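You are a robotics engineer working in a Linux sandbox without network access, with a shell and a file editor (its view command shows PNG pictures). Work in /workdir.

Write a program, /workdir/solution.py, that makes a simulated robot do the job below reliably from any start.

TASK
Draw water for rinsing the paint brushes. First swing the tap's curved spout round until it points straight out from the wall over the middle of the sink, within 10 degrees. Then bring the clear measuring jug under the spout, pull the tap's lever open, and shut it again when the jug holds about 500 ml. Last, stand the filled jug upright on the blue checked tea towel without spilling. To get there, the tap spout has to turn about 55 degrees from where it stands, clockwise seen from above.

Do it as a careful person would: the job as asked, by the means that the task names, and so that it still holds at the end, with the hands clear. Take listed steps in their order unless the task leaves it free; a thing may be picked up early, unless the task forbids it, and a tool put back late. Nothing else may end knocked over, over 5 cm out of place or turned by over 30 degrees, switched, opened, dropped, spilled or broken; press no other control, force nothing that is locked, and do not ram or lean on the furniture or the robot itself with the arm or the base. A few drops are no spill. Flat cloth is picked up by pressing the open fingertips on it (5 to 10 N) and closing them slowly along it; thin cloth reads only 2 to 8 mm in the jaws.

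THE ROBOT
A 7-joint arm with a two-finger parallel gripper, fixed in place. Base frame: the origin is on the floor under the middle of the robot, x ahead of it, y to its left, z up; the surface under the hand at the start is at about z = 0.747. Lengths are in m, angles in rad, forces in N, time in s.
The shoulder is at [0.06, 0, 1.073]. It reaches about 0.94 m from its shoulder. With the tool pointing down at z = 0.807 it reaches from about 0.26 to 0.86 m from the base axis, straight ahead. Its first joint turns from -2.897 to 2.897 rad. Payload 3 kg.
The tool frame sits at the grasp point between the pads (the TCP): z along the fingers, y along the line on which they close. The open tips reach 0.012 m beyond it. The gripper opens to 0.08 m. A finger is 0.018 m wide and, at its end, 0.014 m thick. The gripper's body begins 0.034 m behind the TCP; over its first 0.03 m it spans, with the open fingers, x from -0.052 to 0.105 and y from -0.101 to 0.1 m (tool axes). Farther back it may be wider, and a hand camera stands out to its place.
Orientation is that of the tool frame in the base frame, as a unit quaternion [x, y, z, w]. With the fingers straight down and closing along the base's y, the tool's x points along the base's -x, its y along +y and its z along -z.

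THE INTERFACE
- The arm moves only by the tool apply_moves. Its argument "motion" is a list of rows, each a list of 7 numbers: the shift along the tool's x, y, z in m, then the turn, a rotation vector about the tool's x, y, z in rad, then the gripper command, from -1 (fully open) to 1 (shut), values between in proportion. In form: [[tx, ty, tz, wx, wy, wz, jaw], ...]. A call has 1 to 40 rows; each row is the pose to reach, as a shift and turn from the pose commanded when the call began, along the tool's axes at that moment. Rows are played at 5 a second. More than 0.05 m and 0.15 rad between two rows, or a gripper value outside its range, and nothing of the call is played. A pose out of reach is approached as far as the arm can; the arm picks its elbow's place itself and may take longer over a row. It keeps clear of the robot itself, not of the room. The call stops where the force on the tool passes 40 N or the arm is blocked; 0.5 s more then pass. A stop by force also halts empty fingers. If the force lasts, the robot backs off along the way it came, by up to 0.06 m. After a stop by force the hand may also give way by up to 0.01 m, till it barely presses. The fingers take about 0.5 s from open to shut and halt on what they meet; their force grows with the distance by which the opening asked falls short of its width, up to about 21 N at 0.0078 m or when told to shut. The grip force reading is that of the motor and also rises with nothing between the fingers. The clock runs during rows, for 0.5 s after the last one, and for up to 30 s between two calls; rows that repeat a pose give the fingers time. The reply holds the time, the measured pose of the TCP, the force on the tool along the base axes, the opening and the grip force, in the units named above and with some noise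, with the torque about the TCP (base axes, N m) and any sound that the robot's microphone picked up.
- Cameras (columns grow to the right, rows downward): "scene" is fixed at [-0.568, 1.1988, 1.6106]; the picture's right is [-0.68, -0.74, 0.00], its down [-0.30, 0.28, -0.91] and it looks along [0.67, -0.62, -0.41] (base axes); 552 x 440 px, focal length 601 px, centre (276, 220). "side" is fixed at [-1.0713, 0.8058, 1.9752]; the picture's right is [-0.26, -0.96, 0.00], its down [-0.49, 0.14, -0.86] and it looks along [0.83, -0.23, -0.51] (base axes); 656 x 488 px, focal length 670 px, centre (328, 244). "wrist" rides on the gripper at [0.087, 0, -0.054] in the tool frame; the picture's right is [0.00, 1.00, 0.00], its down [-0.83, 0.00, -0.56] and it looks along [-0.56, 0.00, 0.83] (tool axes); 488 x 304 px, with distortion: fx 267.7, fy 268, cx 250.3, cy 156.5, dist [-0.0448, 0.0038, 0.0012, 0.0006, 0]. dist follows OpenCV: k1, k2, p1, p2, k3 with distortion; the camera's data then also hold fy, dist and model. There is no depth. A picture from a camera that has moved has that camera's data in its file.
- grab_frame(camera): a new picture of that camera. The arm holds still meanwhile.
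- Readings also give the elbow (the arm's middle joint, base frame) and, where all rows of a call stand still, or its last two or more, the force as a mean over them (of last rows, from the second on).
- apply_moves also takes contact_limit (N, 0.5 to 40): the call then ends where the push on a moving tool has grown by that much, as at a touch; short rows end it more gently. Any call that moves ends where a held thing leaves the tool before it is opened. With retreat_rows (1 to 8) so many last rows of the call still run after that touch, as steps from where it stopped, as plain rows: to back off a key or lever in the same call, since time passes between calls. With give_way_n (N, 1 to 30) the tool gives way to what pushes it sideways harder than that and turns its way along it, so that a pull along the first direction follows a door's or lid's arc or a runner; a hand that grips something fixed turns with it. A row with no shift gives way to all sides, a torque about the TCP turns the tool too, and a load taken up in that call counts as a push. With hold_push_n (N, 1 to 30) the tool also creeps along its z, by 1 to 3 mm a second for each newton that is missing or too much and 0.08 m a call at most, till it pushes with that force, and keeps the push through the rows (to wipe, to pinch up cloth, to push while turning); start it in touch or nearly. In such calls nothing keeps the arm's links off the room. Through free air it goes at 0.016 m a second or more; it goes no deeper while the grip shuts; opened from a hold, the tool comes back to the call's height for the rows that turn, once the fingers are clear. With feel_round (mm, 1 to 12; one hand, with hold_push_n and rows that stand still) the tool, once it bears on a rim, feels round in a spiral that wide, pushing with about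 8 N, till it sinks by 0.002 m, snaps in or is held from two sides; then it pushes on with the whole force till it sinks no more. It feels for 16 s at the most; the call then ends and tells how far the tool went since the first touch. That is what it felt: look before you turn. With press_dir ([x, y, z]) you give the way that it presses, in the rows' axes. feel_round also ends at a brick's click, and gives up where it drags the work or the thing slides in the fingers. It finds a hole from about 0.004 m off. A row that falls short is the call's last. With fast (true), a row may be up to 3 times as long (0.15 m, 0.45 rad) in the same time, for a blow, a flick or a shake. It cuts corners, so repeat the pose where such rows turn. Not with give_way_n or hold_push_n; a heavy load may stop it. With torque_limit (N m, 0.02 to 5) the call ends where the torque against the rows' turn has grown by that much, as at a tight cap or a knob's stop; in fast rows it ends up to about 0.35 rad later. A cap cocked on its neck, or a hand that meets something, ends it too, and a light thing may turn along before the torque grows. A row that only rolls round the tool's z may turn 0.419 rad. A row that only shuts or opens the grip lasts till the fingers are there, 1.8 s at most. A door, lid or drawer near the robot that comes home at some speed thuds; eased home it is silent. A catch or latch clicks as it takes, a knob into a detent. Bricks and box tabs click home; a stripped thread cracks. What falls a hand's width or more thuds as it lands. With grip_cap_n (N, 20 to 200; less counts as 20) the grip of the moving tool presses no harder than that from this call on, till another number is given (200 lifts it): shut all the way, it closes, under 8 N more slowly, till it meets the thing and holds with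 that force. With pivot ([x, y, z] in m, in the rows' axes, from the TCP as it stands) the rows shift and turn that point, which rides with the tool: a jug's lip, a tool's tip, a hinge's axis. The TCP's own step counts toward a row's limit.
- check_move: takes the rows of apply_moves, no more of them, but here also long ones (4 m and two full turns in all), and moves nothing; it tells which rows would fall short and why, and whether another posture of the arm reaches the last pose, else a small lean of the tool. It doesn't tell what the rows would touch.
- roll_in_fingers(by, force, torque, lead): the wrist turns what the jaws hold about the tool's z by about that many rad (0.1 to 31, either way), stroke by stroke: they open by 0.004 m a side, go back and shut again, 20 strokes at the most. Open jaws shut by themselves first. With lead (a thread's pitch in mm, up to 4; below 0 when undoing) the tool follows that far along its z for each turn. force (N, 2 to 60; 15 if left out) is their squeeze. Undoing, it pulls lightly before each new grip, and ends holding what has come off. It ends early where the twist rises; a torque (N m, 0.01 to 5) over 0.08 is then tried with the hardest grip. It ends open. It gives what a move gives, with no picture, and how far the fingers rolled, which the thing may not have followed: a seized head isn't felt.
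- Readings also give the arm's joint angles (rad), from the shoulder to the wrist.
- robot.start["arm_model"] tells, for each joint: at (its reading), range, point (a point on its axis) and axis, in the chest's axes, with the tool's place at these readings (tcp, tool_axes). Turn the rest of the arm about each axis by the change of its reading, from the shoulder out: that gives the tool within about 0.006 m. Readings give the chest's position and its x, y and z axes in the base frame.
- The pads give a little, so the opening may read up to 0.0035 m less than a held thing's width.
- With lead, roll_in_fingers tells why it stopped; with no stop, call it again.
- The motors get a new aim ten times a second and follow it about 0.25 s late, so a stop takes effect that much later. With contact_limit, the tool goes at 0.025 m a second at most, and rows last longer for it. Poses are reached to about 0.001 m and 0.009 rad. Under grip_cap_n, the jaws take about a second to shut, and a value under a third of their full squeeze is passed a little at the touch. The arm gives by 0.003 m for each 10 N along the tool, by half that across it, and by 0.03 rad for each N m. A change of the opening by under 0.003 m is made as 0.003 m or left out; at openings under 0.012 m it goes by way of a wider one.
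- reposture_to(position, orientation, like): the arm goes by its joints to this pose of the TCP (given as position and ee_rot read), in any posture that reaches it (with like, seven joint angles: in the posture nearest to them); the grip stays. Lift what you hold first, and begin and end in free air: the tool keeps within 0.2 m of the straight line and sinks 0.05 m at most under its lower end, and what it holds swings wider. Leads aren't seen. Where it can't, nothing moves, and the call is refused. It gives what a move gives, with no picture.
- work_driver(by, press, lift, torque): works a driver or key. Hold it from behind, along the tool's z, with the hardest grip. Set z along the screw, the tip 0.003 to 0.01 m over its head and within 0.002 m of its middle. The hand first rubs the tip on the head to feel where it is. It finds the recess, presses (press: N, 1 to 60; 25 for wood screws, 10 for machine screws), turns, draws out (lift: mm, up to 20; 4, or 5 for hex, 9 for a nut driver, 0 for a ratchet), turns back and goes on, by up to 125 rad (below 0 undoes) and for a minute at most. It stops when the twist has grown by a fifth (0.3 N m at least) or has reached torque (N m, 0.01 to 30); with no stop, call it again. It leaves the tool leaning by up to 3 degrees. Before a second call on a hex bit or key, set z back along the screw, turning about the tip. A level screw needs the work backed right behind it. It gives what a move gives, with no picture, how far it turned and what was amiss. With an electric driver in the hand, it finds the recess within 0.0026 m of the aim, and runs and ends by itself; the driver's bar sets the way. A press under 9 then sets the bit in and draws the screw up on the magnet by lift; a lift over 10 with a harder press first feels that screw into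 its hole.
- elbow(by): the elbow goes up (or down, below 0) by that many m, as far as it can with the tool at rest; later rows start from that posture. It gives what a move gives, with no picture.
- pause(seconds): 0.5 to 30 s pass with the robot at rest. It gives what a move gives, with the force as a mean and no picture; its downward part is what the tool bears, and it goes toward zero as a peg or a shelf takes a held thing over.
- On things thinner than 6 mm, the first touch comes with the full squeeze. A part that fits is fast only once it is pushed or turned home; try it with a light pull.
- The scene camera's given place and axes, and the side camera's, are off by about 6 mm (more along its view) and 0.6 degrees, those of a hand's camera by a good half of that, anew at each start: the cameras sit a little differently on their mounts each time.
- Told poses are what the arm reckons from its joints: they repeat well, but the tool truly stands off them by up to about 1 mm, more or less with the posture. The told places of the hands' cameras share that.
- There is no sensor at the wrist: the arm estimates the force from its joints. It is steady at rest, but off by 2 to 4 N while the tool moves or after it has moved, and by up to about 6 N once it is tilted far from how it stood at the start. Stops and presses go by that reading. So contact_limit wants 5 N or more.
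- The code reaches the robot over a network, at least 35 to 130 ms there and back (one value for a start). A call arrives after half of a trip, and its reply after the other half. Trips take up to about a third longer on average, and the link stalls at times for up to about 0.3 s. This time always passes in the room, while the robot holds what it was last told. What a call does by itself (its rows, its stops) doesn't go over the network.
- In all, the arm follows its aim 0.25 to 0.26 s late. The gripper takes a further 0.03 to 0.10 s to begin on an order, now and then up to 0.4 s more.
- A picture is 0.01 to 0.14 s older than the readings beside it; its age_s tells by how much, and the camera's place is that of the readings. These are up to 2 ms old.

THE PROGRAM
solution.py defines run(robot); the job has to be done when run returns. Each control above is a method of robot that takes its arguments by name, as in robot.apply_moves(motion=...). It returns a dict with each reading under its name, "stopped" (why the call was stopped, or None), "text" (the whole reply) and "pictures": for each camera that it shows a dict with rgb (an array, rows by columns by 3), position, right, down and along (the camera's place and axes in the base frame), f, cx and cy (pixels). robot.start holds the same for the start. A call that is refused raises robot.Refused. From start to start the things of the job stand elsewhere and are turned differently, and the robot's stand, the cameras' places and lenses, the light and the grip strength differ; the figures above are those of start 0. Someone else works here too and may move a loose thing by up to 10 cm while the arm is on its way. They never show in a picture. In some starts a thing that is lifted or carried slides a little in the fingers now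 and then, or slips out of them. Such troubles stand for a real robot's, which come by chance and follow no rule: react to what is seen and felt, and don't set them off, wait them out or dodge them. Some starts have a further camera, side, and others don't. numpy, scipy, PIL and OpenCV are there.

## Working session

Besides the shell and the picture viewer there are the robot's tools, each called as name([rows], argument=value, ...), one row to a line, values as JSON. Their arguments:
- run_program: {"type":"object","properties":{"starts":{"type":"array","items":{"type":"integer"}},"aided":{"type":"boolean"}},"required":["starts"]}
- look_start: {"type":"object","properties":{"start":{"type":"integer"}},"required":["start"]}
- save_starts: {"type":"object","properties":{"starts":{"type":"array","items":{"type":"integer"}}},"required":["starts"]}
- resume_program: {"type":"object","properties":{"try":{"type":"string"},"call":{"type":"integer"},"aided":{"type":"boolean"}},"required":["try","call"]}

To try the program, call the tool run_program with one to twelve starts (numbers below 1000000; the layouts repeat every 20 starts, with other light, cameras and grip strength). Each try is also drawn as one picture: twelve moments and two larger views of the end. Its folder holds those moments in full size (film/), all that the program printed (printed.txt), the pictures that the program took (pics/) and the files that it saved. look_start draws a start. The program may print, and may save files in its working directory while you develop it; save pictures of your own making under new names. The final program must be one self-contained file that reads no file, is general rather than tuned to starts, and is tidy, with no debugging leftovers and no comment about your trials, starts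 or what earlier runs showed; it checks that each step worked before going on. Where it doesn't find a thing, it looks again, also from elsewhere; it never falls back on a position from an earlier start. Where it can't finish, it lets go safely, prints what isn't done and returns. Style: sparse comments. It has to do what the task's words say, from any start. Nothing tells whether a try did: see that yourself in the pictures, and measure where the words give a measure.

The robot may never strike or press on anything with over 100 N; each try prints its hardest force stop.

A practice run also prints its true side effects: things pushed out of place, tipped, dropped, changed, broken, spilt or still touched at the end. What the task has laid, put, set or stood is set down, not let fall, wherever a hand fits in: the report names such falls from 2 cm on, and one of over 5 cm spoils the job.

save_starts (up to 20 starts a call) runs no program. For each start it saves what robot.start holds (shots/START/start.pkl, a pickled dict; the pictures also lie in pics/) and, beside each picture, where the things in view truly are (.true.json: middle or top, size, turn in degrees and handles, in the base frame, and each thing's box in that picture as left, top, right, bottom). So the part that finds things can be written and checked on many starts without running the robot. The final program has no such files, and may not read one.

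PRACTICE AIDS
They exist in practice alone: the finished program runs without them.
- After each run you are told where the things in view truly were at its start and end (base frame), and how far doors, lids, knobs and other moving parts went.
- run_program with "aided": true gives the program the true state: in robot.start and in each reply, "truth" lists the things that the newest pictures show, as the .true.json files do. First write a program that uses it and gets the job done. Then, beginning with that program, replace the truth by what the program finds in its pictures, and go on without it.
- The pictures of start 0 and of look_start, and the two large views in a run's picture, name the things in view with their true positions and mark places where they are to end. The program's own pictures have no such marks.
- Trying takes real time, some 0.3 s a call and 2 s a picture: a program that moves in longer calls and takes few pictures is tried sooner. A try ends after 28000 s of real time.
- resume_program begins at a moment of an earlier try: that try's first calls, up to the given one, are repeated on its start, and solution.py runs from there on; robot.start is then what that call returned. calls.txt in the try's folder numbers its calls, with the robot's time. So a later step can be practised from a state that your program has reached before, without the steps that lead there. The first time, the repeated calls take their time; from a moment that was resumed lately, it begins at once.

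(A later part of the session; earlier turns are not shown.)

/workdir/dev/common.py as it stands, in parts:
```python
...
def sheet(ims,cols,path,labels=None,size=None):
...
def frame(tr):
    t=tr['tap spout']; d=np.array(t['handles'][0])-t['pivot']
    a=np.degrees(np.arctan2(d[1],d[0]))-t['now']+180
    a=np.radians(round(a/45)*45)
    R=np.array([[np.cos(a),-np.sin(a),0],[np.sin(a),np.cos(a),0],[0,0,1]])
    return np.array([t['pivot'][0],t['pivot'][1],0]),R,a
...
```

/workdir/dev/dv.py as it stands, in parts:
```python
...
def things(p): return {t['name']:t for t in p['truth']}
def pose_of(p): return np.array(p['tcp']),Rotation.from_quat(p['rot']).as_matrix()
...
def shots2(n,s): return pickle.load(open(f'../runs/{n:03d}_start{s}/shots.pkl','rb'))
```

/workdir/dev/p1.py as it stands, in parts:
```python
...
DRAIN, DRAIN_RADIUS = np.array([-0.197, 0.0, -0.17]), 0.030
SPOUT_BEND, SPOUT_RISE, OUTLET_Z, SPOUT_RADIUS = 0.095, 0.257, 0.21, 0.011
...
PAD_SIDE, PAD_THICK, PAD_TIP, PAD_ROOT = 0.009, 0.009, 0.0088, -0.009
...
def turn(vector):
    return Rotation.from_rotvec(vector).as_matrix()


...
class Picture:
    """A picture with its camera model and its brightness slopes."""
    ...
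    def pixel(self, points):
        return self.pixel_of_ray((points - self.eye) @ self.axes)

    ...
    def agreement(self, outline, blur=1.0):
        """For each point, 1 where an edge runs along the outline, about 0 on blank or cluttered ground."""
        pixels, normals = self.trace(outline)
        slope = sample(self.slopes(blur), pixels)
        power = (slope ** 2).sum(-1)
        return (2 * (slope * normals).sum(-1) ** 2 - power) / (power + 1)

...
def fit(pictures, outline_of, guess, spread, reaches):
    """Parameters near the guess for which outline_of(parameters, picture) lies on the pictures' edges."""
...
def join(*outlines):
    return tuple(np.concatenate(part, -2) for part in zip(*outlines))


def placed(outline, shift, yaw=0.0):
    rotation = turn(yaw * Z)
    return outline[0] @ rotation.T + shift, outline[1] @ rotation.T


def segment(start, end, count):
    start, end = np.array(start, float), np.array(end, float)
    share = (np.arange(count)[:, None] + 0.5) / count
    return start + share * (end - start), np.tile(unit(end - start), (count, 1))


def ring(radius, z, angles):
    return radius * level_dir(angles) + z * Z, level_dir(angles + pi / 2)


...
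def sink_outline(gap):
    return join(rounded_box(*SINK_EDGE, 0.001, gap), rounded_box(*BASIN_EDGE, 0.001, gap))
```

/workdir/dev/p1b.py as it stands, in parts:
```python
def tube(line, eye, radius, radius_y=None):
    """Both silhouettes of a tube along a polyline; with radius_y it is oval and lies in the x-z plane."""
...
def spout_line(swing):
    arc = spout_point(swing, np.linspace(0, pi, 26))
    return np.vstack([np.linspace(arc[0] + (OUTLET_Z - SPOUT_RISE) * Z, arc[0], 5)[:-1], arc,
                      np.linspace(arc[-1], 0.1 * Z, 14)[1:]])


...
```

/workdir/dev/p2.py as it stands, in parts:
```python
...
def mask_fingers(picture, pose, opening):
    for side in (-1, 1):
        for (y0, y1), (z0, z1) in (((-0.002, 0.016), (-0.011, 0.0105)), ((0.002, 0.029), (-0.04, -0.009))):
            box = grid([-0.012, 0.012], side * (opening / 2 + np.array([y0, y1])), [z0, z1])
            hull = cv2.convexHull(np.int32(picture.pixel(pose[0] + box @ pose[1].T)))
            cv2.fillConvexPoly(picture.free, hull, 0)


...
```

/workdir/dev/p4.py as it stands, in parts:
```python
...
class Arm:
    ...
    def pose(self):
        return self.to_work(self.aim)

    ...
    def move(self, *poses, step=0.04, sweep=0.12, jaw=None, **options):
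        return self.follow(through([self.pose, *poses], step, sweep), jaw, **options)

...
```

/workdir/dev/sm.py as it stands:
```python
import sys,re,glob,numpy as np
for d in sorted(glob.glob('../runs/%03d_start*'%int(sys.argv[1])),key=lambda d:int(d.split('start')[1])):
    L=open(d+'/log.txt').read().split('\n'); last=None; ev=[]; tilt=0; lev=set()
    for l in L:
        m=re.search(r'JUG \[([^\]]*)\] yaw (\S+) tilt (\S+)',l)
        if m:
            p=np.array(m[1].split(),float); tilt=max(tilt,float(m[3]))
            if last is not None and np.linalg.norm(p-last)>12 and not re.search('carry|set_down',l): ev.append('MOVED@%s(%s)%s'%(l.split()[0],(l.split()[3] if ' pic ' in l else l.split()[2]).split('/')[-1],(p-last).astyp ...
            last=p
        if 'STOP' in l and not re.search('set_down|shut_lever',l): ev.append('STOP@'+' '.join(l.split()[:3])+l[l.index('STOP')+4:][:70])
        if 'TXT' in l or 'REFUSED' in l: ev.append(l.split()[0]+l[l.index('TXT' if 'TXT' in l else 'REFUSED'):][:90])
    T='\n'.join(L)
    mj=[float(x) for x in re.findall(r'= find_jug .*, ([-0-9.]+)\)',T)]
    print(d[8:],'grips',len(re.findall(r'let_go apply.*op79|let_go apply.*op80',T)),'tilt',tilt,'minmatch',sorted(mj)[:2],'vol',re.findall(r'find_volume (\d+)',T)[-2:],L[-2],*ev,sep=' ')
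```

run_program(starts=[29,30,31,32,33,34,35,36,37,38,39,40], aided=true)

```text
start 29: the program ran to its end; ended at 200 s after 166 calls; force stops 0; side effects: none; picture: runs/016_start29/film.png
truly, at the start (base frame, m): tap spout middle [0.733, -0.214, 1.182], turned to 55.0 degrees (shut 0.0, open 60.0); measuring jug middle [0.642, 0.223, 0.982], turned 105.0 degrees; tea towel middle [0.428, 0.398, 0.913], its own corners [[0.595, 0.284, 0.911], [0.593, 0.289, 0.913], [0.586, 0.288, 0.914], [0.582, 0.288, 0.916]], 26% lying open
truly, at the end (base frame, m): tap spout middle [0.7, -0.151, 1.182], turned to 0.9 degrees (shut 0.0, open 60.0); measuring jug middle [0.424, 0.414, 0.986], turned 136.0 degrees; tea towel middle [0.428, 0.398, 0.913], its own corners [[0.595, 0.284, 0.911], [0.593, 0.289, 0.913], [0.586, 0.288, 0.914], [0.581, 0.288, 0.916]], 26% lying open; spray bottle trigger middle [0.708, 0.434, 1.135], turned to -0.0 degrees (shut 0.0, open 20.0); spray bottle middle [0.708, 0.47, 1.045], turned 90.0 degrees
truly, parts that move: tap spout turns from 0 (shut) to 60 (open) degrees: 55 at the start, 0.9 to 55.5 on the way, 0.9 at the end; tap lever turns from 0 (shut) to 40 (open) degrees: -0 at the start, -0 to 22.9 on the way, -0 at the end; spray bottle trigger turns from 0 (shut) to 20 (open) degrees: -0 at the start, -0 to -0 on the way, -0 at the end
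Done: the jug stands on the towel with 505 ml, the spout is 0 degrees off.

start 30: the program ran to its end; ended at 222 s after 143 calls; force stops 0; side effects: none; picture: runs/016_start30/film.png
truly, at the start (base frame, m): tap spout middle [0.634, 0.473, 1.182], turned to 55.0 degrees (shut 0.0, open 60.0); measuring jug middle [0.329, 0.808, 0.982], turned -159.0 degrees; tea towel middle [-0.014, 0.69, 0.913], its own corners [[0.184, 0.728, 0.911], [0.18, 0.73, 0.913], [0.176, 0.724, 0.914], [0.172, 0.721, 0.916]], 26% lying open
truly, at the end (base frame, m): tap spout middle [0.566, 0.495, 1.182], turned to -0.1 degrees (shut 0.0, open 60.0); measuring jug middle [-0.029, 0.693, 0.986], turned -162.0 degrees; tea towel middle [-0.014, 0.69, 0.913], its own corners [[0.184, 0.728, 0.911], [0.18, 0.73, 0.913], [0.176, 0.724, 0.914], [0.172, 0.721, 0.916]], 26% lying open; spray bottle trigger middle [0.159, 0.913, 1.135], turned to -0.0 degrees (shut 0.0, open 20.0); spray bottle middle [0.133, 0.939, 1.045], turned 135.0 degrees
truly, parts that move: tap spout turns from 0 (shut) to 60 (open) degrees: 55 at the start, -0.1 to 55 on the way, -0.1 at the end; tap lever turns from 0 (shut) to 40 (open) degrees: -0 at the start, -0 to 27.5 on the way, -0 at the end; spray bottle trigger turns from 0 (shut) to 20 (open) degrees: -0 at the start, -0 to -0 on the way, -0 at the end
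Done: the jug stands on the towel with 490 ml, the spout is 0 degrees off.

start 31: the program ran to its end; ended at 185 s after 135 calls; force stops 0; side effects: none; picture: runs/016_start31/film.png
truly, at the start (base frame, m): tap spout middle [0.67, 0.509, 1.182], turned to 55.0 degrees (shut 0.0, open 60.0); measuring jug middle [0.282, 0.812, 0.982], turned -8.0 degrees; tea towel middle [0.021, 0.726, 0.913], its own corners [[0.22, 0.763, 0.911], [0.215, 0.765, 0.913], [0.211, 0.76, 0.914], [0.208, 0.756, 0.916]], 26% lying open
truly, at the end (base frame, m): tap spout middle [0.603, 0.529, 1.182], turned to 1.6 degrees (shut 0.0, open 60.0); measuring jug middle [0.037, 0.739, 0.986], turned 25.0 degrees; tea towel middle [0.021, 0.726, 0.913], its own corners [[0.22, 0.763, 0.911], [0.215, 0.765, 0.913], [0.211, 0.76, 0.914], [0.208, 0.756, 0.916]], 26% lying open; spray bottle trigger middle [0.194, 0.948, 1.135], turned to -0.0 degrees (shut 0.0, open 20.0); spray bottle middle [0.168, 0.974, 1.045], turned 135.0 degrees
truly, parts that move: tap spout turns from 0 (shut) to 60 (open) degrees: 55 at the start, 1.6 to 55 on the way, 1.6 at the end; tap lever turns from 0 (shut) to 40 (open) degrees: -0 at the start, -0 to 25.5 on the way, -0 at the end; spray bottle trigger turns from 0 (shut) to 20 (open) degrees: -0 at the start, -0 to -0 on the way, -0 at the end
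Done: the jug stands on the towel with 492 ml, the spout is 1 degrees off.

start 32: the program ran to its end; ended at 218 s after 147 calls; force stops 0; side effects: none; picture: runs/016_start32/film.png
truly, at the start (base frame, m): tap spout middle [0.833, -0.164, 1.182], turned to 55.0 degrees (shut 0.0, open 60.0); measuring jug middle [0.726, 0.325, 0.982], turned 177.0 degrees; tea towel middle [0.528, 0.448, 0.913], its own corners [[0.694, 0.335, 0.911], [0.693, 0.339, 0.913], [0.686, 0.338, 0.914], [0.682, 0.338, 0.916]], 26% lying open
truly, at the end (base frame, m): tap spout middle [0.8, -0.1, 1.182], turned to 0.3 degrees (shut 0.0, open 60.0); measuring jug middle [0.519, 0.46, 0.986], turned 148.0 degrees; tea towel middle [0.528, 0.448, 0.913], its own corners [[0.692, 0.334, 0.911], [0.691, 0.34, 0.913], [0.686, 0.338, 0.914], [0.681, 0.338, 0.916]], 26% lying open; spray bottle trigger middle [0.808, 0.483, 1.135], turned to -0.0 degrees (shut 0.0, open 20.0); spray bottle middle [0.808, 0.52, 1.045], turned 90.0 degrees
truly, parts that move: tap spout turns from 0 (shut) to 60 (open) degrees: 55 at the start, 0.3 to 55 on the way, 0.3 at the end; tap lever turns from 0 (shut) to 40 (open) degrees: -0 at the start, -0 to 26.7 on the way, -0 at the end; spray bottle trigger turns from 0 (shut) to 20 (open) degrees: -0 at the start, -0 to -0 on the way, -0 at the end
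Done: the jug stands on the towel with 498 ml, the spout is 0 degrees off.

start 33: the program ran to its end; ended at 186 s after 124 calls; force stops 0; side effects: none; picture: runs/016_start33/film.png
truly, at the start (base frame, m): tap spout middle [0.67, 0.438, 1.182], turned to 55.0 degrees (shut 0.0, open 60.0); measuring jug middle [0.363, 0.752, 0.982], turned 121.0 degrees; tea towel middle [0.021, 0.655, 0.913], its own corners [[0.22, 0.692, 0.911], [0.215, 0.694, 0.913], [0.211, 0.689, 0.914], [0.208, 0.686, 0.916]], 26% lying open
truly, at the end (base frame, m): tap spout middle [0.601, 0.459, 1.182], turned to 0.4 degrees (shut 0.0, open 60.0); measuring jug middle [0.007, 0.669, 0.986], turned 150.0 degrees; tea towel middle [0.021, 0.655, 0.913], its own corners [[0.22, 0.692, 0.911], [0.215, 0.694, 0.913], [0.211, 0.689, 0.914], [0.208, 0.686, 0.916]], 26% lying open; spray bottle trigger middle [0.194, 0.878, 1.135], turned to -0.0 degrees (shut 0.0, open 20.0); spray bottle middle [0.168, 0.904, 1.045], turned 135.0 degrees
truly, parts that move: tap spout turns from 0 (shut) to 60 (open) degrees: 55 at the start, 0.4 to 55 on the way, 0.4 at the end; tap lever turns from 0 (shut) to 40 (open) degrees: -0 at the start, -0 to 27.1 on the way, -0 at the end; spray bottle trigger turns from 0 (shut) to 20 (open) degrees: -0 at the start, -0 to -0 on the way, -0 at the end
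Done: the jug stands on the towel with 496 ml, the spout is 0 degrees off.

start 34: the program ran to its end; ended at 216 s after 147 calls; force stops 0; side effects: none; picture: runs/016_start34/film.png
truly, at the start (base frame, m): tap spout middle [0.733, -0.164, 1.182], turned to 55.0 degrees (shut 0.0, open 60.0); measuring jug middle [0.523, 0.272, 0.982], turned 152.0 degrees; tea towel middle [0.428, 0.448, 0.913], its own corners [[0.595, 0.334, 0.911], [0.593, 0.339, 0.913], [0.586, 0.338, 0.914], [0.582, 0.338, 0.916]], 26% lying open
truly, at the end (base frame, m): tap spout middle [0.7, -0.1, 1.182], turned to 0.2 degrees (shut 0.0, open 60.0); measuring jug middle [0.416, 0.455, 0.986], turned 174.0 degrees; tea towel middle [0.428, 0.448, 0.913], its own corners [[0.595, 0.334, 0.911], [0.593, 0.339, 0.913], [0.586, 0.338, 0.914], [0.582, 0.338, 0.916]], 26% lying open; spray bottle middle [0.708, 0.52, 1.045], turned 90.0 degrees
truly, parts that move: tap spout turns from 0 (shut) to 60 (open) degrees: 55 at the start, 0.2 to 55 on the way, 0.2 at the end; tap lever turns from 0 (shut) to 40 (open) degrees: -0 at the start, -0 to 27.6 on the way, -0 at the end; spray bottle trigger turns from 0 (shut) to 20 (open) degrees: -0 at the start, -0 to -0 on the way, -0 at the end
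Done: the jug stands on the towel with 505 ml, the spout is 0 degrees off.

start 35: the program ran to its end; ended at 181 s after 128 calls; force stops 0; side effects: none; picture: runs/016_start35/film.png
truly, at the start (base frame, m): tap spout middle [0.634, 0.473, 1.182], turned to 55.0 degrees (shut 0.0, open 60.0); measuring jug middle [0.287, 0.733, 0.982], turned -92.0 degrees; tea towel middle [-0.014, 0.69, 0.913], its own corners [[0.184, 0.728, 0.911], [0.18, 0.73, 0.913], [0.176, 0.724, 0.914], [0.172, 0.721, 0.916]], 26% lying open
truly, at the end (base frame, m): tap spout middle [0.566, 0.495, 1.182], turned to 0.4 degrees (shut 0.0, open 60.0); measuring jug middle [-0.003, 0.687, 0.986], turned -39.0 degrees; tea towel middle [-0.014, 0.69, 0.913], its own corners [[0.184, 0.728, 0.911], [0.18, 0.73, 0.913], [0.176, 0.724, 0.914], [0.172, 0.721, 0.916]], 26% lying open; spray bottle trigger middle [0.159, 0.913, 1.135], turned to -0.0 degrees (shut 0.0, open 20.0); spray bottle middle [0.133, 0.939, 1.045], turned 135.0 degrees
truly, parts that move: tap spout turns from 0 (shut) to 60 (open) degrees: 55 at the start, 0.4 to 55 on the way, 0.4 at the end; tap lever turns from 0 (shut) to 40 (open) degrees: -0 at the start, -0 to 27.1 on the way, -0 at the end; spray bottle trigger turns from 0 (shut) to 20 (open) degrees: -0 at the start, -0 to -0 on the way, -0 at the end
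Done: the jug stands on the towel with 500 ml, the spout is 0 degrees off.

start 36: the program ran to its end; ended at 185 s after 121 calls; force stops 0; side effects: none; picture: runs/016_start36/film.png
truly, at the start (base frame, m): tap spout middle [0.74, 0.438, 1.182], turned to 55.0 degrees (shut 0.0, open 60.0); measuring jug middle [0.35, 0.75, 0.982], turned 105.0 degrees; tea towel middle [0.092, 0.655, 0.913], its own corners [[0.29, 0.692, 0.911], [0.286, 0.694, 0.913], [0.282, 0.689, 0.914], [0.278, 0.686, 0.916]], 26% lying open
truly, at the end (base frame, m): tap spout middle [0.672, 0.459, 1.182], turned to 0.5 degrees (shut 0.0, open 60.0); measuring jug middle [0.079, 0.672, 0.986], turned 135.0 degrees; tea towel middle [0.092, 0.655, 0.913], its own corners [[0.29, 0.692, 0.911], [0.286, 0.694, 0.913], [0.282, 0.689, 0.914], [0.278, 0.686, 0.916]], 26% lying open; spray bottle trigger middle [0.265, 0.878, 1.135], turned to -0.0 degrees (shut 0.0, open 20.0); spray bottle middle [0.239, 0.904, 1.045], turned 135.0 degrees
truly, parts that move: tap spout turns from 0 (shut) to 60 (open) degrees: 55 at the start, 0.5 to 55 on the way, 0.5 at the end; tap lever turns from 0 (shut) to 40 (open) degrees: -0 at the start, -0 to 27.6 on the way, -0 at the end; spray bottle trigger turns from 0 (shut) to 20 (open) degrees: -0 at the start, -0 to -0 on the way, -0 at the end
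Done: the jug stands on the towel with 502 ml, the spout is 0 degrees off.

start 37: the program ran to its end; ended at 223 s after 152 calls; force stops 0; side effects: none; picture: runs/016_start37/film.png
truly, at the start (base frame, m): tap spout middle [0.733, -0.114, 1.182], turned to 55.0 degrees (shut 0.0, open 60.0); measuring jug middle [0.747, 0.371, 0.982], turned -127.0 degrees; tea towel middle [0.428, 0.498, 0.913], its own corners [[0.595, 0.384, 0.911], [0.593, 0.389, 0.913], [0.586, 0.388, 0.914], [0.582, 0.388, 0.916]], 26% lying open; spray bottle trigger middle [0.708, 0.533, 1.135], turned to -0.0 degrees (shut 0.0, open 20.0)
truly, at the end (base frame, m): tap spout middle [0.7, -0.051, 1.182], turned to 0.8 degrees (shut 0.0, open 60.0); measuring jug middle [0.444, 0.492, 0.986], turned -48.0 degrees; tea towel middle [0.428, 0.498, 0.913], its own corners [[0.595, 0.384, 0.911], [0.593, 0.389, 0.913], [0.586, 0.388, 0.914], [0.582, 0.388, 0.916]], 26% lying open; spray bottle trigger middle [0.708, 0.533, 1.135], turned to -0.0 degrees (shut 0.0, open 20.0); spray bottle middle [0.708, 0.57, 1.045], turned 90.0 degrees
truly, parts that move: tap spout turns from 0 (shut) to 60 (open) degrees: 55 at the start, 0.8 to 55 on the way, 0.8 at the end; spray bottle trigger turns from 0 (shut) to 20 (open) degrees: -0 at the start, -0 to -0 on the way, -0 at the end; tap lever turns from 0 (shut) to 40 (open) degrees: -0 at the start, -0 to 26.1 on the way, -0 at the end
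Done: the jug stands on the towel with 496 ml, the spout is 0 degrees off.

start 38: the program ran to its end; ended at 180 s after 123 calls; force stops 0; side effects: none; picture: runs/016_start38/film.png
truly, at the start (base frame, m): tap spout middle [0.67, 0.438, 1.182], turned to 55.0 degrees (shut 0.0, open 60.0); measuring jug middle [0.258, 0.74, 0.982], turned -38.0 degrees; tea towel middle [0.021, 0.655, 0.913], its own corners [[0.22, 0.692, 0.911], [0.215, 0.694, 0.913], [0.211, 0.689, 0.914], [0.208, 0.686, 0.916]], 26% lying open
truly, at the end (base frame, m): tap spout middle [0.601, 0.46, 1.182], turned to -0.1 degrees (shut 0.0, open 60.0); measuring jug middle [0.033, 0.658, 0.986], turned -15.0 degrees; tea towel middle [0.021, 0.655, 0.913], its own corners [[0.22, 0.692, 0.911], [0.215, 0.694, 0.913], [0.211, 0.689, 0.914], [0.208, 0.686, 0.916]], 26% lying open; spray bottle trigger middle [0.194, 0.878, 1.135], turned to -0.0 degrees (shut 0.0, open 20.0); spray bottle middle [0.168, 0.904, 1.045], turned 135.0 degrees
truly, parts that move: tap spout turns from 0 (shut) to 60 (open) degrees: 55 at the start, -0.1 to 55 on the way, -0.1 at the end; tap lever turns from 0 (shut) to 40 (open) degrees: -0 at the start, -0 to 27.2 on the way, -0 at the end; spray bottle trigger turns from 0 (shut) to 20 (open) degrees: -0 at the start, -0 to -0 on the way, -0 at the end
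Done: the jug stands on the towel with 502 ml, the spout is 0 degrees off.

start 39: the program ran to its end; ended at 179 s after 125 calls; force stops 0; side effects: none; picture: runs/016_start39/film.png
truly, at the start (base frame, m): tap spout middle [0.67, 0.438, 1.182], turned to 55.0 degrees (shut 0.0, open 60.0); measuring jug middle [0.372, 0.743, 0.982], turned 126.0 degrees; tea towel middle [0.021, 0.655, 0.913], its own corners [[0.22, 0.692, 0.911], [0.215, 0.694, 0.913], [0.211, 0.689, 0.914], [0.208, 0.686, 0.916]], 26% lying open; spray bottle trigger middle [0.194, 0.878, 1.135], turned to -0.0 degrees (shut 0.0, open 20.0)
truly, at the end (base frame, m): tap spout middle [0.601, 0.46, 1.182], turned to 0.2 degrees (shut 0.0, open 60.0); measuring jug middle [0.006, 0.667, 0.986], turned 150.0 degrees; tea towel middle [0.021, 0.655, 0.913], its own corners [[0.22, 0.692, 0.911], [0.215, 0.694, 0.913], [0.211, 0.689, 0.914], [0.208, 0.686, 0.916]], 26% lying open; spray bottle trigger middle [0.194, 0.878, 1.135], turned to -0.0 degrees (shut 0.0, open 20.0); spray bottle middle [0.168, 0.904, 1.045], turned 135.0 degrees
truly, parts that move: tap spout turns from 0 (shut) to 60 (open) degrees: 55 at the start, 0.2 to 55 on the way, 0.2 at the end; spray bottle trigger turns from 0 (shut) to 20 (open) degrees: -0 at the start, -0 to -0 on the way, -0 at the end; tap lever turns from 0 (shut) to 40 (open) degrees: -0 at the start, -0 to 27.2 on the way, -0 at the end
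Done: the jug stands on the towel with 486 ml, the spout is -0 degrees off.

start 40: the program ran to its end; ended at 228 s after 147 calls; force stops 0; side effects: none; picture: runs/016_start40/film.png
truly, at the start (base frame, m): tap spout middle [0.67, 0.438, 1.182], turned to 55.0 degrees (shut 0.0, open 60.0); measuring jug middle [0.344, 0.711, 0.982], turned 119.0 degrees; tea towel middle [0.021, 0.655, 0.913], its own corners [[0.22, 0.692, 0.911], [0.215, 0.694, 0.913], [0.211, 0.689, 0.914], [0.208, 0.686, 0.916]], 26% lying open
truly, at the end (base frame, m): tap spout middle [0.602, 0.459, 1.182], turned to 0.5 degrees (shut 0.0, open 60.0); measuring jug middle [0.006, 0.659, 0.986], turned -165.0 degrees; tea towel middle [0.021, 0.655, 0.913], its own corners [[0.22, 0.692, 0.911], [0.215, 0.694, 0.913], [0.211, 0.689, 0.914], [0.208, 0.686, 0.916]], 26% lying open; spray bottle trigger middle [0.194, 0.878, 1.135], turned to -0.0 degrees (shut 0.0, open 20.0); spray bottle middle [0.168, 0.904, 1.045], turned 135.0 degrees
truly, parts that move: tap spout turns from 0 (shut) to 60 (open) degrees: 55 at the start, 0.5 to 55 on the way, 0.5 at the end; tap lever turns from 0 (shut) to 40 (open) degrees: -0 at the start, -0 to 26.8 on the way, -0 at the end; spray bottle trigger turns from 0 (shut) to 20 (open) degrees: -0 at the start, -0 to -0 on the way, -0 at the end
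Done: the jug stands on the towel with 507 ml, the spout is -0 degrees off.
```

```bash
cd /workdir/dev; python3 sm.py 16
```

```text
016_start29 grips 2 tilt 1.0 minmatch [0.36, 0.39] vol ['507', '505'] FRAME ERR [ 5.2 -3.8  2.3] 0.12
016_start30 grips 3 tilt 1.0 minmatch [0.26, 0.26] vol ['492', '490'] FRAME ERR [0.6 2.5 1.7] -0.14
016_start31 grips 2 tilt 4.0 minmatch [0.33, 0.37] vol ['492', '492'] FRAME ERR [ 2.1 -3.1  0.9] -0.09
016_start32 grips 3 tilt 1.0 minmatch [0.27, 0.28] vol ['496', '498'] FRAME ERR [-0.4 -0.8  1. ] -0.03 MOVED@#43(settled_volume)[-57  43   0]
016_start33 grips 2 tilt 1.0 minmatch [0.32, 0.33] vol ['496', '496'] FRAME ERR [ 0.6 -1.3  1. ] 0.02
016_start34 grips 3 tilt 1.0 minmatch [0.35, 0.41] vol ['502', '505'] FRAME ERR [-0.3 -0.6  2.2] 0.09 #41REFUSED reposture_to it found no way there; nothing moved MOVED@#45(settled_volume)[ 8 86  0] #64REFUSED reposture_to it found no way there; nothing moved
016_start35 grips 2 tilt 1.0 minmatch [0.4, 0.41] vol ['498', '500'] FRAME ERR [ 0.8 -0.4  1.1] -0.05
016_start36 grips 2 tilt 1.0 minmatch [0.32, 0.33] vol ['509', '502'] FRAME ERR [-0.1 -0.7  1.4] -0.03
016_start37 grips 3 tilt 3.0 minmatch [0.39, 0.41] vol ['496', '496'] FRAME ERR [ 0.7 -1.8  2.2] 0.11 #42REFUSED reposture_to it found no way there; nothing moved MOVED@#46(settled_volume)[-54 -16   0] #66REFUSED reposture_to it found no way there; nothing moved
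016_start38 grips 2 tilt 1.0 minmatch [0.39, 0.4] vol ['502', '502'] FRAME ERR [1.2 1.8 1.4] -0.16
016_start39 grips 2 tilt 1.0 minmatch [0.43, 0.48] vol ['484', '486'] FRAME ERR [0.1 0.5 1.4] -0.06
016_start40 grips 3 tilt 1.0 minmatch [0.29, 0.37] vol ['507', '507'] FRAME ERR [ 0.4 -1.5  1.6] 0.07 MOVED@#47(settled_volume)[-65 -25   0]
```

View /workdir/runs/016_start29/film.png

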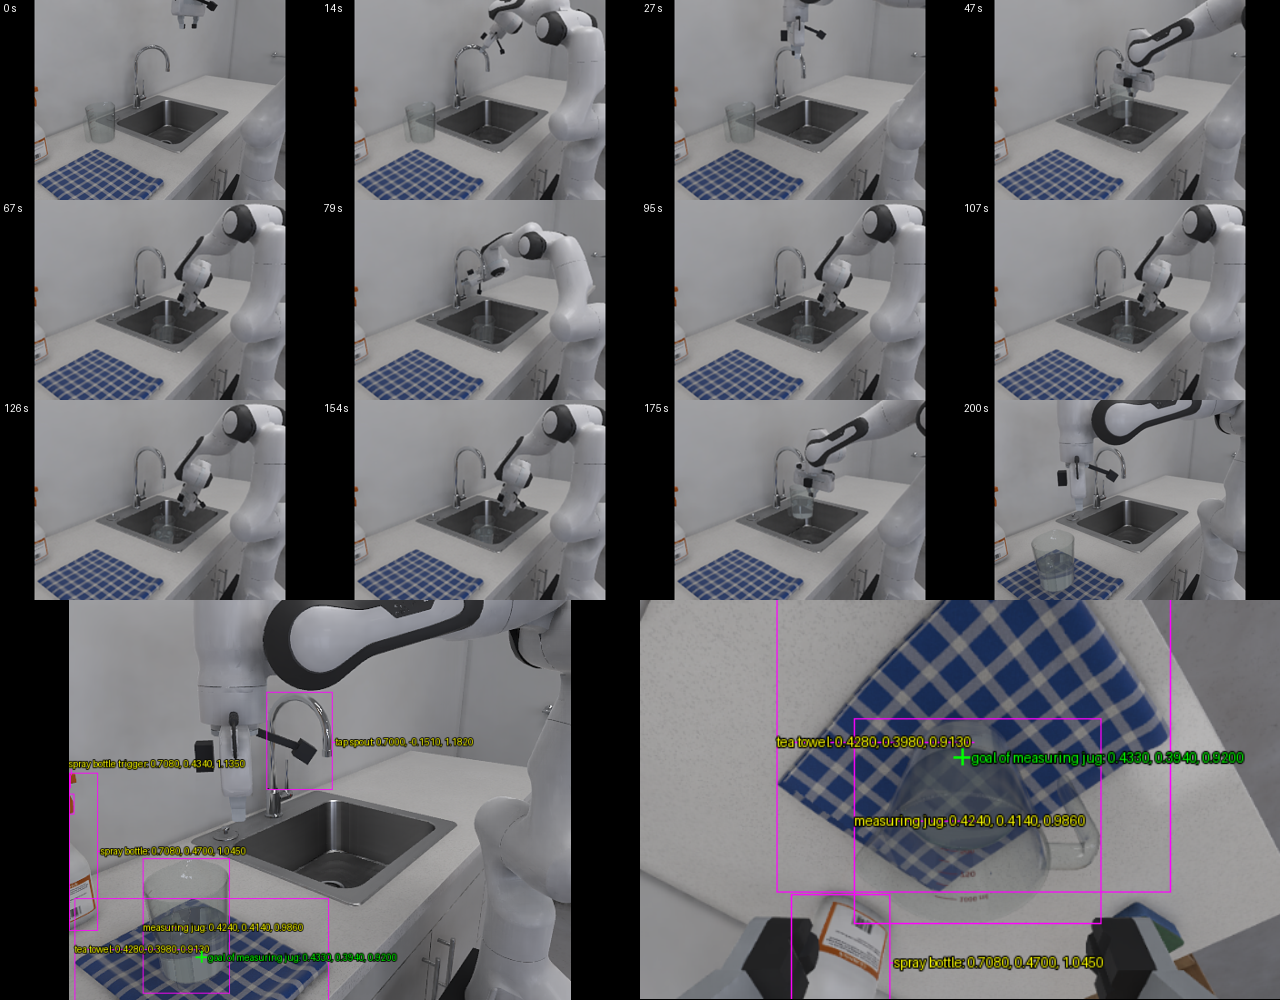

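```bash
cd /workdir/runs; head -30 016_start29/log.txt | cut -c1-200; grep -n "work_lever\|shut_lever" 016_start29/log.txt | cut -c1-220; echo; grep -n -B4 -A6 REFUSED 016_start34/log.txt | cut -c1-200; echo; head -22 016_start31/log.txt | grep "=" | cut -c1-200
```

```text
#1   pic 0 find_bench JUG [-131  356    0] yaw 105 tilt 0 spout 55.0 towel [-350  548]
      = find_mount_error [-4.9  0.3 -2.8]
#2   pic 1 find_bench JUG [-131  356    0] yaw 105 tilt 0 spout 55.0 towel [-350  548]
      = search_sink 1.0774521
#3 2.9 go_and_shoot repos p[-373    0  413] F[-1  0 -1] op79.9 q-0.0
#4   pic 2 find_bench/measure_tap/go_and_shoot JUG [-131  356    0] yaw 105 tilt 0 spout 55.0 towel [-350  548]
#5 5.1 go_and_shoot repos p[-323  126  409] F[-2  0  0] op79.9 q-0.0
#6   pic 3 find_bench/measure_tap/go_and_shoot JUG [-131  356    0] yaw 105 tilt 0 spout 55.0 towel [-350  548]
#7 8.5 go_and_shoot repos p[-346 -165  409] F[-1  0  0] op79.9 q-0.0
#8   pic 4 find_bench/measure_tap/go_and_shoot JUG [-131  356    0] yaw 105 tilt 0 spout 55.0 towel [-350  548]
      = fit_bench (array([ 3.2, -4.3,  2.4]), -0.24, array([-0.03,  0.13,  0.  ]), 0.67)
      = find_swing 53.0
      = fit_bench (array([ 0.1,  0.5, -0.1]), 0.11, array([-0.  ,  0.01,  0.  ]), 0.65)
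#9 10.8 swing_spout repos p[-132 -148  383] F[ 0 -1 -2] op79.9 q0.0
#10 14.2 swing_spout apply p[ -94 -124  330] F[-3  0  0] op79.9 q0.1
#11 15.7 swing_spout apply p[ -94 -124  330] F[-4  0 -1] op29.7 q0.1
#12 19.9 swing_spout apply p[-158    1  330] F[-8 -1  0] op23.1 q0.2
#13 21.8 swing_spout apply p[-158    0  330] F[-1 -1  0] op79.5 q0.2
#14 22.9 swing_spout apply p[-207    0  391] F[-1 -1 -1] op79.5 q0.2
#15 24.5 go_and_shoot repos p[-373    0  409] F[-1  1 -1] op79.5 q0.0
#16   pic 5 swing_spout/see_spout/view/go_and_shoot JUG [-131  356    0] yaw 105 tilt 0 spout 0.9 towel [-350  548]
      = find_swing 0.0
#17 26.6 go_and_shoot repos p[-345  255  364] F[0 0 0] op79.5 q0.0
#18   pic 6 bring_under_spout/bring_jug/locate_jug/survey/view/go_and_shoot JUG [-131  356    0] yaw 105 tilt 0 spout 0.9 towel [-350  548]
      = find_jug (array([-137.,  364.,    0.]), 0.69)
      = find_bottle None
#19 29.1 go_and_shoot repos p[-368  399  410] F[-2 -1 -1] op79.5 q0.0
#20   pic 7 bring_under_spout/bring_jug/locate_jug/survey/view/go_and_shoot JUG [-131  356    0] yaw 105 tilt 0 spout 0.9 towel [-350  548]
      = find_jug (array([-131.,  362.,   -3.]), 0.67)
      = find_bottle [-91. 592.   0.]
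80:#46 76.5 work_lever apply p[-35 -96 157] F[-2 -2 -3] op39.6 q[-0.59, 0.49, 0.05, 1.64, 1.35, 1.12, -2.02] JUG [-195   -7 -170] yaw 88 tilt 0 spout 0.9 lever -0.0 towel [-350  548]
81:#47 79.1 work_lever apply p[  0 -65 138] F[-1 -2 -2] op39.6 q[-0.54, 0.56, 0.08, 1.58, 1.38, 1.05, -2.02] JUG [-195   -7 -170] yaw 88 tilt 0 spout 0.9 lever -0.0 towel [-350  548]
82:#48 80.6 work_lever apply p[ -4 -60 138] F[-19   9  -1] op11.9 q[-0.54, 0.55, 0.08, 1.6, 1.38, 1.06, -2.01] JUG [-195   -7 -170] yaw 88 tilt 0 spout 0.9 lever -0.0 towel [-350  548]
83:#49 82.5 work_lever apply p[-39 -60 131] F[-3  3  2] op12.9 q[-0.72, 0.53, 0.21, 1.8, 1.74, 1.24, -2.67] JUG [-195   -7 -170] yaw 88 tilt 0 spout 0.9 lever 22.9 towel [-350  548]
84:#50 84.1 work_lever apply p[-14 -60 137] F[-13   6  -2] op12.2 q[-0.61, 0.52, 0.15, 1.67, 1.48, 1.06, -2.2] JUG [-195   -7 -170] yaw 88 tilt 0 spout 0.9 lever 6.1 towel [-350  548]
85:#51 85.7 work_lever apply p[-13 -61 137] F[-1 -3 -3] op39.9 q[-0.61, 0.53, 0.15, 1.66, 1.48, 1.06, -2.2] JUG [-195   -7 -170] yaw 88 tilt 0 spout 0.9 lever 6.1 towel [-350  548]
86:#52 86.6 work_lever apply p[-42 -89 148] F[-1 -2 -3] op39.9 q[-0.66, 0.48, 0.13, 1.72, 1.47, 1.11, -2.22] JUG [-195   -7 -170] yaw 88 tilt 0 spout 0.9 lever 6.1 towel [-350  548]
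232:#126 133.6 shut_lever apply p[-40 -76 130] F[-2 -2 -3] op0.0 q[-0.6, 0.48, 0.09, 1.72, 1.38, 1.07, -2.08] JUG [-195   -7 -170] yaw 88 tilt 0 spout 0.9 lever 6.1 towel [-350  548]
233:#127 135.7 shut_lever pause p[-40 -76 129] F[-2 -2 -3] op0.0 q[-0.6, 0.48, 0.1, 1.72, 1.38, 1.07, -2.09] JUG [-195   -7 -170] yaw 88 tilt 0 spout 0.9 lever 6.1 towel [-350  548]
234:#128 137.4 shut_lever apply p[-19 -78 133] F[-8 -3 -3] op0.0 q[-0.59, 0.53, 0.1, 1.63, 1.36, 1.06, -2.04] JUG [-195   -7 -170] yaw 88 tilt 0 spout 0.9 lever 1.7 towel [-350  548]
235:#129 140.0 shut_lever apply p[-14 -80 132] F[-6 -3 -3] op0.0 q[-0.58, 0.55, 0.1, 1.6, 1.35, 1.07, -2.04] STOP stopped in row 10: the force on the tool changed by as much as was asked; the commanded po JUG [-195   -7 
236:#130 141.7 shut_lever apply p[-14 -80 132] F[-7 -4 -3] op0.0 q[-0.59, 0.55, 0.1, 1.6, 1.36, 1.06, -2.04] STOP stopped in row 6: the force on the tool changed by as much as was asked; the commanded pos JUG [-195   -7 
237:#131 143.7 shut_lever apply p[-169 -166  121] F[-1 -3 -2] op0.0 q[-0.74, 0.33, -0.03, 1.9, 1.19, 1.21, -2.13] JUG [-195   -7 -170] yaw 88 tilt 0 spout 0.9 lever -0.0 towel [-350  548]
238:#132 145.6 shut_lever apply p[-271  -71   23] F[-1 -1 -1] op79.9 q[-0.51, 0.06, -0.02, 2.41, 0.62, 0.66, -1.8] JUG [-195   -7 -170] yaw 88 tilt 0 spout 0.9 lever -0.0 towel [-350  548]

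63-      = fit_jug [-199.4   -0.1 -169.9]
64-#39 64.2 go_and_shoot repos p[-373    0  409] F[ 0 -1  2] op79.8 q-0.0
65-#40   pic 11 bring_under_spout/check_spout/see_spout/view/go_and_shoot JUG [-198   -3 -170] yaw 124 tilt 0 spout 0.2 towel [-350  548]
66-      = find_swing -0.5
67:#41 REFUSED reposture_to it found no way there; nothing moved
68-#42 65.6 settled_volume apply p[-442    0  459] F[ 2 -1  0] op79.8 q-0.1
69-#43 68.3 settled_volume repos p[-272  -75   22] F[2 1 1] op79.8 q-0.0
70-#44 70.0 settled_volume pause p[-272  -75   22] F[2 1 1] op79.8 q-0.0
71-#45   pic 12 fill/settled_volume JUG [-190   83 -170] yaw 124 tilt 0 spout 0.2 lever -0.0 towel [-350  548]
72-      = find_jug (array([-190.4,   87.9, -170. ]), 0.41)
73-      = find_handle 120
--
99-      = fit_jug [-198.8   -0.8 -169.9]
100-#62 100.0 go_and_shoot repos p[-372    1  410] F[0 1 0] op80.2 q-0.0
101-#63   pic 16 fill/bring_under_spout/check_spout/see_spout/view/go_and_shoot JUG [-198   -3 -170] yaw 124 tilt 0 spout 0.2 towel [-350  548]
102-      = find_swing -0.5
103:#64 REFUSED reposture_to it found no way there; nothing moved
104-#65 101.4 settled_volume apply p[-442    0  459] F[1 0 2] op80.2 q-0.1
105-#66 104.1 settled_volume repos p[-273  -75   23] F[0 0 2] op80.2 q-0.1
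106-#67 105.6 settled_volume pause p[-272  -75   23] F[0 0 1] op80.2 q-0.1
107-#68   pic 17 fill/settled_volume JUG [-198   -3 -170] yaw 124 tilt 0 spout 0.2 lever -0.0 towel [-350  548]
108-      = find_jug (array([-197.8,    2.2, -170. ]), 0.52)
109-      = find_handle 118

      = find_mount_error [ 0.4 -0.8 -1.7]
      = search_sink 0.761335
      = fit_bench (array([ 5.5, -2.7,  1.1]), -0.95, array([0.19, 0.45, 0.  ]), 0.65)
      = find_swing 53.0
      = fit_bench (array([ 0.2,  0.2, -0.2]), 0.04, array([0.01, 0.  , 0.  ]), 0.63)
      = find_swing 0.0
```

```bash
cd /workdir/dev; cat dv.py; cat common.py | head -60; ls ../runs/016_start29/pics | head -20
```

```text
from common import *
exec(''.join(open(f).read() for f in ['p1.py','p1b.py','p2.py','p3.py','p4.py','p5.py']))
def shots(n):
    d=sorted(glob.glob(f'../runs/{n:03d}_*'))[0]; return pickle.load(open(d+'/shots.pkl','rb'))
def things(p): return {t['name']:t for t in p['truth']}
def pose_of(p): return np.array(p['tcp']),Rotation.from_quat(p['rot']).as_matrix()
def bench_pic(p,err,o,R,opening=.08):
    P=Picture(p); P.axes=P.axes@err[1].T; P.eye=P.eye-P.axes@err[0]; mask_fingers(P,pose_of(p),opening)
    return P.move(-R.T@(o+.91*Z),R.T)
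def true_jug(p,o,R):
    J=things(p)['measuring jug']; y=radians(J['yaw']); c=np.array(J['centre'])-.0175*level_dir(y); c[2]=J['foot_top_z'][0]
    return (c-o-.91*Z)@R, y-np.arctan2(R[1,0],R[0,0])
def draw(P,outs,z=3,box=None,gain=1.4):
    im=cv2.resize(np.clip(P.rgb*gain*(.7+.3*P.free[...,None]),0,255).astype(np.uint8),None,fx=z,fy=z,interpolation=cv2.INTER_CUBIC)
    allq=[]
    for o in outs:
        for q in P.pixel(o[0]).reshape(-1,2)*z: allq.append(q); cv2.circle(im,(int(q[0]*8-4),int(q[1]*8-4)),10,(255,0,0),-1,cv2.LINE_AA,3)
    if box:
        q=np.array(allq); lo=np.maximum(q.min(0)-box,0).astype(int); hi=(q.max(0)+box).astype(int); im=im[lo[1]:hi[1],lo[0]:hi[0]]
    return np.ascontiguousarray(im[::-1,::-1])
DBG=[]
def dev(p):
    P=Picture(p); M=p['mount']; P.axes=P.axes@M[1].T; P.eye=P.eye-P.axes@M[0]; mask_fingers(P,pose_of(p),p['opening'])
    return P.move(-p['origin']@p['basis'],p['basis'].T)
def tjug(p): 
    B=p['basis']; return true_jug(p,p['origin']-.91*Z,B)
def shots2(n,s): return pickle.load(open(f'../runs/{n:03d}_start{s}/shots.pkl','rb'))
import pickle, json, numpy as np, cv2, glob, os
np.set_printoptions(precision=4, suppress=True, linewidth=200)
def load(s):
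    st=pickle.load(open(f'/workdir/shots/{s}/start.pkl','rb'))
    tr={t['name']:t for t in json.load(open(f'/workdir/shots/{s}/pics/000_scene.true.json'))['things']}
    return st,tr
def sheet(ims,cols,path,labels=None,size=None):
    if size is None: size=(max(i.shape[1] for i in ims),max(i.shape[0] for i in ims))
    rows=(len(ims)+cols-1)//cols
    out=np.zeros((rows*size[1],cols*size[0],3),np.uint8)
    for k,im in enumerate(ims):
        if im.ndim==2: im=np.dstack([im]*3)
        sc=min(size[0]/im.shape[1],size[1]/im.shape[0])
        if sc!=1: im=cv2.resize(im,(int(im.shape[1]*sc),int(im.shape[0]*sc)),interpolation=cv2.INTER_AREA if sc<1 else cv2.INTER_CUBIC)
        im=np.ascontiguousarray(im).copy()
        if labels is not None: cv2.putText(im,str(labels[k]),(4,16),0,0.55,(255,255,0),2)
        r,c=divmod(k,cols)
        out[r*size[1]:r*size[1]+im.shape[0],c*size[0]:c*size[0]+im.shape[1]]=im
    cv2.imwrite(path,out[:,:,::-1])
def proj(p,P):
    P=np.asarray(P,float); d=P-np.asarray(p['position'])
    z=d@np.asarray(p['along']); x=d@np.asarray(p['right'])/z; y=d@np.asarray(p['down'])/z
    if 'dist' in p:
        k1,k2,p1,p2,k3=p['dist']; r2=x*x+y*y; g=1+k1*r2+k2*r2*r2+k3*r2**3
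        x,y=x*g+2*p1*x*y+p2*(r2+2*x*x), y*g+p1*(r2+2*y*y)+2*p2*x*y
    return np.stack([p['cx']+p['f']*x,p['cy']+p.get('fy',p['f'])*y],-1)
def frame(tr):
    t=tr['tap spout']; d=np.array(t['handles'][0])-t['pivot']
    a=np.degrees(np.arctan2(d[1],d[0]))-t['now']+180
    a=np.radians(round(a/45)*45)
    R=np.array([[np.cos(a),-np.sin(a),0],[np.sin(a),np.cos(a),0],[0,0,1]])
    return np.array([t['pivot'][0],t['pivot'][1],0]),R,a
def ortho(p,o,R,z,ur,vr,res,off=0.5):
    u=np.arange(ur[1],ur[0],-res);v=np.arange(vr[1],vr[0],-res)
    U,V=np.meshgrid(u,v,indexing='ij')
    P=o+np.stack([U,V,np.full_like(U,z)],-1)@R.T
    q=(proj(p,P)-off).astype(np.float32)
    return cv2.remap(p['rgb'],q[...,0],q[...,1],cv2.INTER_CUBIC)
def plane(p,o,ex,ey,xr,yr,res,grid=0.02,gain=None,off=0.5):
    x=np.arange(xr[0],xr[1],res);y=np.arange(yr[1],yr[0],-res)
    X,Y=np.meshgrid(x,y)
    P=np.asarray(o)+X[...,None]*np.asarray(ex)+Y[...,None]*np.asarray(ey)
    q=(proj(p,P)-off).astype(np.float32)
    im=cv2.remap(p['rgb'],q[...,0],q[...,1],cv2.INTER_CUBIC)
    if gain: im=np.clip((im.astype(float)-gain[0])*255/(gain[1]-gain[0]),0,255).astype(np.uint8)
    if grid:
        for k in range(int(np.ceil(xr[0]/grid)),int(xr[1]/grid)+1):
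            c=int(round((k*grid-xr[0])/res)); im[::4,c:c+1]=(255,255,0); cv2.putText(im,'%d'%round(k*grid*1000),(c,12),0,.4,(255,0,0))
        for k in range(int(np.ceil(yr[0]/grid)),int(yr[1]/grid)+1):
            c=int(round((yr[1]-k*grid)/res)); im[c:c+1,::4]=(255,255,0); cv2.putText(im,'%d'%round(k*grid*1000),(0,c),0,.4,(255,0,0))
    return im
from PIL import Image
000_scene.json
000_scene.png
000_side.json
000_side.png
000_wrist.json
000_wrist.png
001_wrist.json
001_wrist.png
002_scene.json
002_scene.png
004_wrist.json
004_wrist.png
006_wrist.json
006_wrist.png
009_wrist.json
009_wrist.png
019_wrist.json
019_wrist.png
022_wrist.json
022_wrist.png
```

```bash
cd /workdir/dev; cat > t30.py <<'EOF'
from dv import *
import sys
def true_frame(S):
    T=things(S[0]) if 'tap spout' in things(S[0]) else things(S[2])
    o,R,a=frame(T); return o+.91*Z,R
def raw_pic(p,o,R):
    P=Picture(p); mask_fingers(P,pose_of(p),p['opening']); return P.move(-o@R,R.T)
def true_mount(S,idx=(2,3,4)):
    o,R=true_frame(S); M=S[5]['mount']
    sink=sink_outline(.015); drain=placed(ring(DRAIN_RADIUS,0,np.linspace(0,2*pi,24,False)),DRAIN)
    pics=[]
    for i in idx:
        P=Picture(S[i]); P.axes=P.axes@M[1].T; P.eye=P.eye-P.axes@M[0]; mask_fingers(P,pose_of(S[i]),S[i]['opening']); pics.append(P.move(-o@R,R.T))
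    def outl(p,P):
        pts,tan=join(sink,drain,tube(spout_line(radians(55)),P.eye,SPOUT_RADIUS-.001))
        Rr=turn(P.axes@p[3:]); return (pts-P.eye)@Rr.T+P.eye+P.axes@p[:3], tan@Rr.T
    f=fit(pics,outl,np.zeros(6),np.array([.005]*3+[.01]*3),(8,5,3,2))
    return f,np.mean([P.agreement(outl(f,P)).mean() for P in pics]),M
for r,s in [(16,29),(16,31),(16,30),(16,33),(16,37),(16,38)]:
    S=shots2(r,s); f,m,M=true_mount(S)
    print(s,'resid shift',f[:3]*1e3,'rot',np.degrees(f[3:]),'match',round(m,2),'| mount',M[0]*1e3,np.degrees(Rotation.from_matrix(M[1]).as_rotvec()))
ims=[]
for s in (29,31):
    S=shots2(16,s); p=S[0]
    im=cv2.resize(np.clip(p['rgb']*1.5,0,255).astype(np.uint8),None,fx=3,fy=3,interpolation=cv2.INTER_CUBIC)
    P=Picture(p); M=S[2]['mount']; P.axes=P.axes@M[1].T; P.eye=P.eye-P.axes@M[0]; pose=pose_of(p); back=p['opening']/2+PAD_THICK
    for side in (-1,1):
        e=join(segment([PAD_SIDE, side * (back - 0.0015), PAD_TIP], [PAD_SIDE, side * (back - 0.007), PAD_TIP], 8),segment([PAD_SIDE, side * back, PAD_TIP - 0.002], [PAD_SIDE, side * back, PAD_ROOT + 0.002], 12))
        for q in P.pixel(pose[0]+e[0]@pose[1].T)*3: cv2.circle(im,(int(q[0]*8-4),int(q[1]*8-4)),10,(255,0,0),-1,cv2.LINE_AA,3)
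    ims.append(im[540:])
sheet(ims,1,'/tmp/a.png')
EOF
python3 t30.py
```

```text
29 resid shift [ 3.8413 -2.1764 -1.4094] rot [-0.5586 -0.6041 -0.1236] match 0.63 | mount [-5.1741  0.1975 -2.7203] [-0.036   0.1222 -0.0699]
31 resid shift [ 1.3733 -1.3122  0.0479] rot [-0.2969 -0.3655 -0.1845] match 0.62 | mount [-0.3744 -0.456  -1.8294] [0.2035 0.4638 0.0515]
30 resid shift [ 0.1619 -2.3573 -1.4301] rot [-0.3556  0.1856 -0.0854] match 0.6 | mount [-0.1987 -2.2025 -1.5679] [-0.0303  0.2735  0.002 ]
33 resid shift [ 0.1314 -3.314  -0.6072] rot [-0.3979 -0.1025 -0.0083] match 0.6 | mount [ 0.3775 -1.8038  5.4093] [ 0.1432 -0.0516 -0.2828]
37 resid shift [ 1.044  -1.7428 -1.1963] rot [-0.3493 -0.2361  0.104 ] match 0.63 | mount [ 0.0973 -2.4956 -4.5528] [0.0076 0.0174 0.0691]
38 resid shift [ 1.2182 -2.5886 -0.5236] rot [-0.4     0.0273 -0.086 ] match 0.64 | mount [ 5.5029  2.3195 -5.1461] [-0.0562 -0.1246 -0.0993]
```

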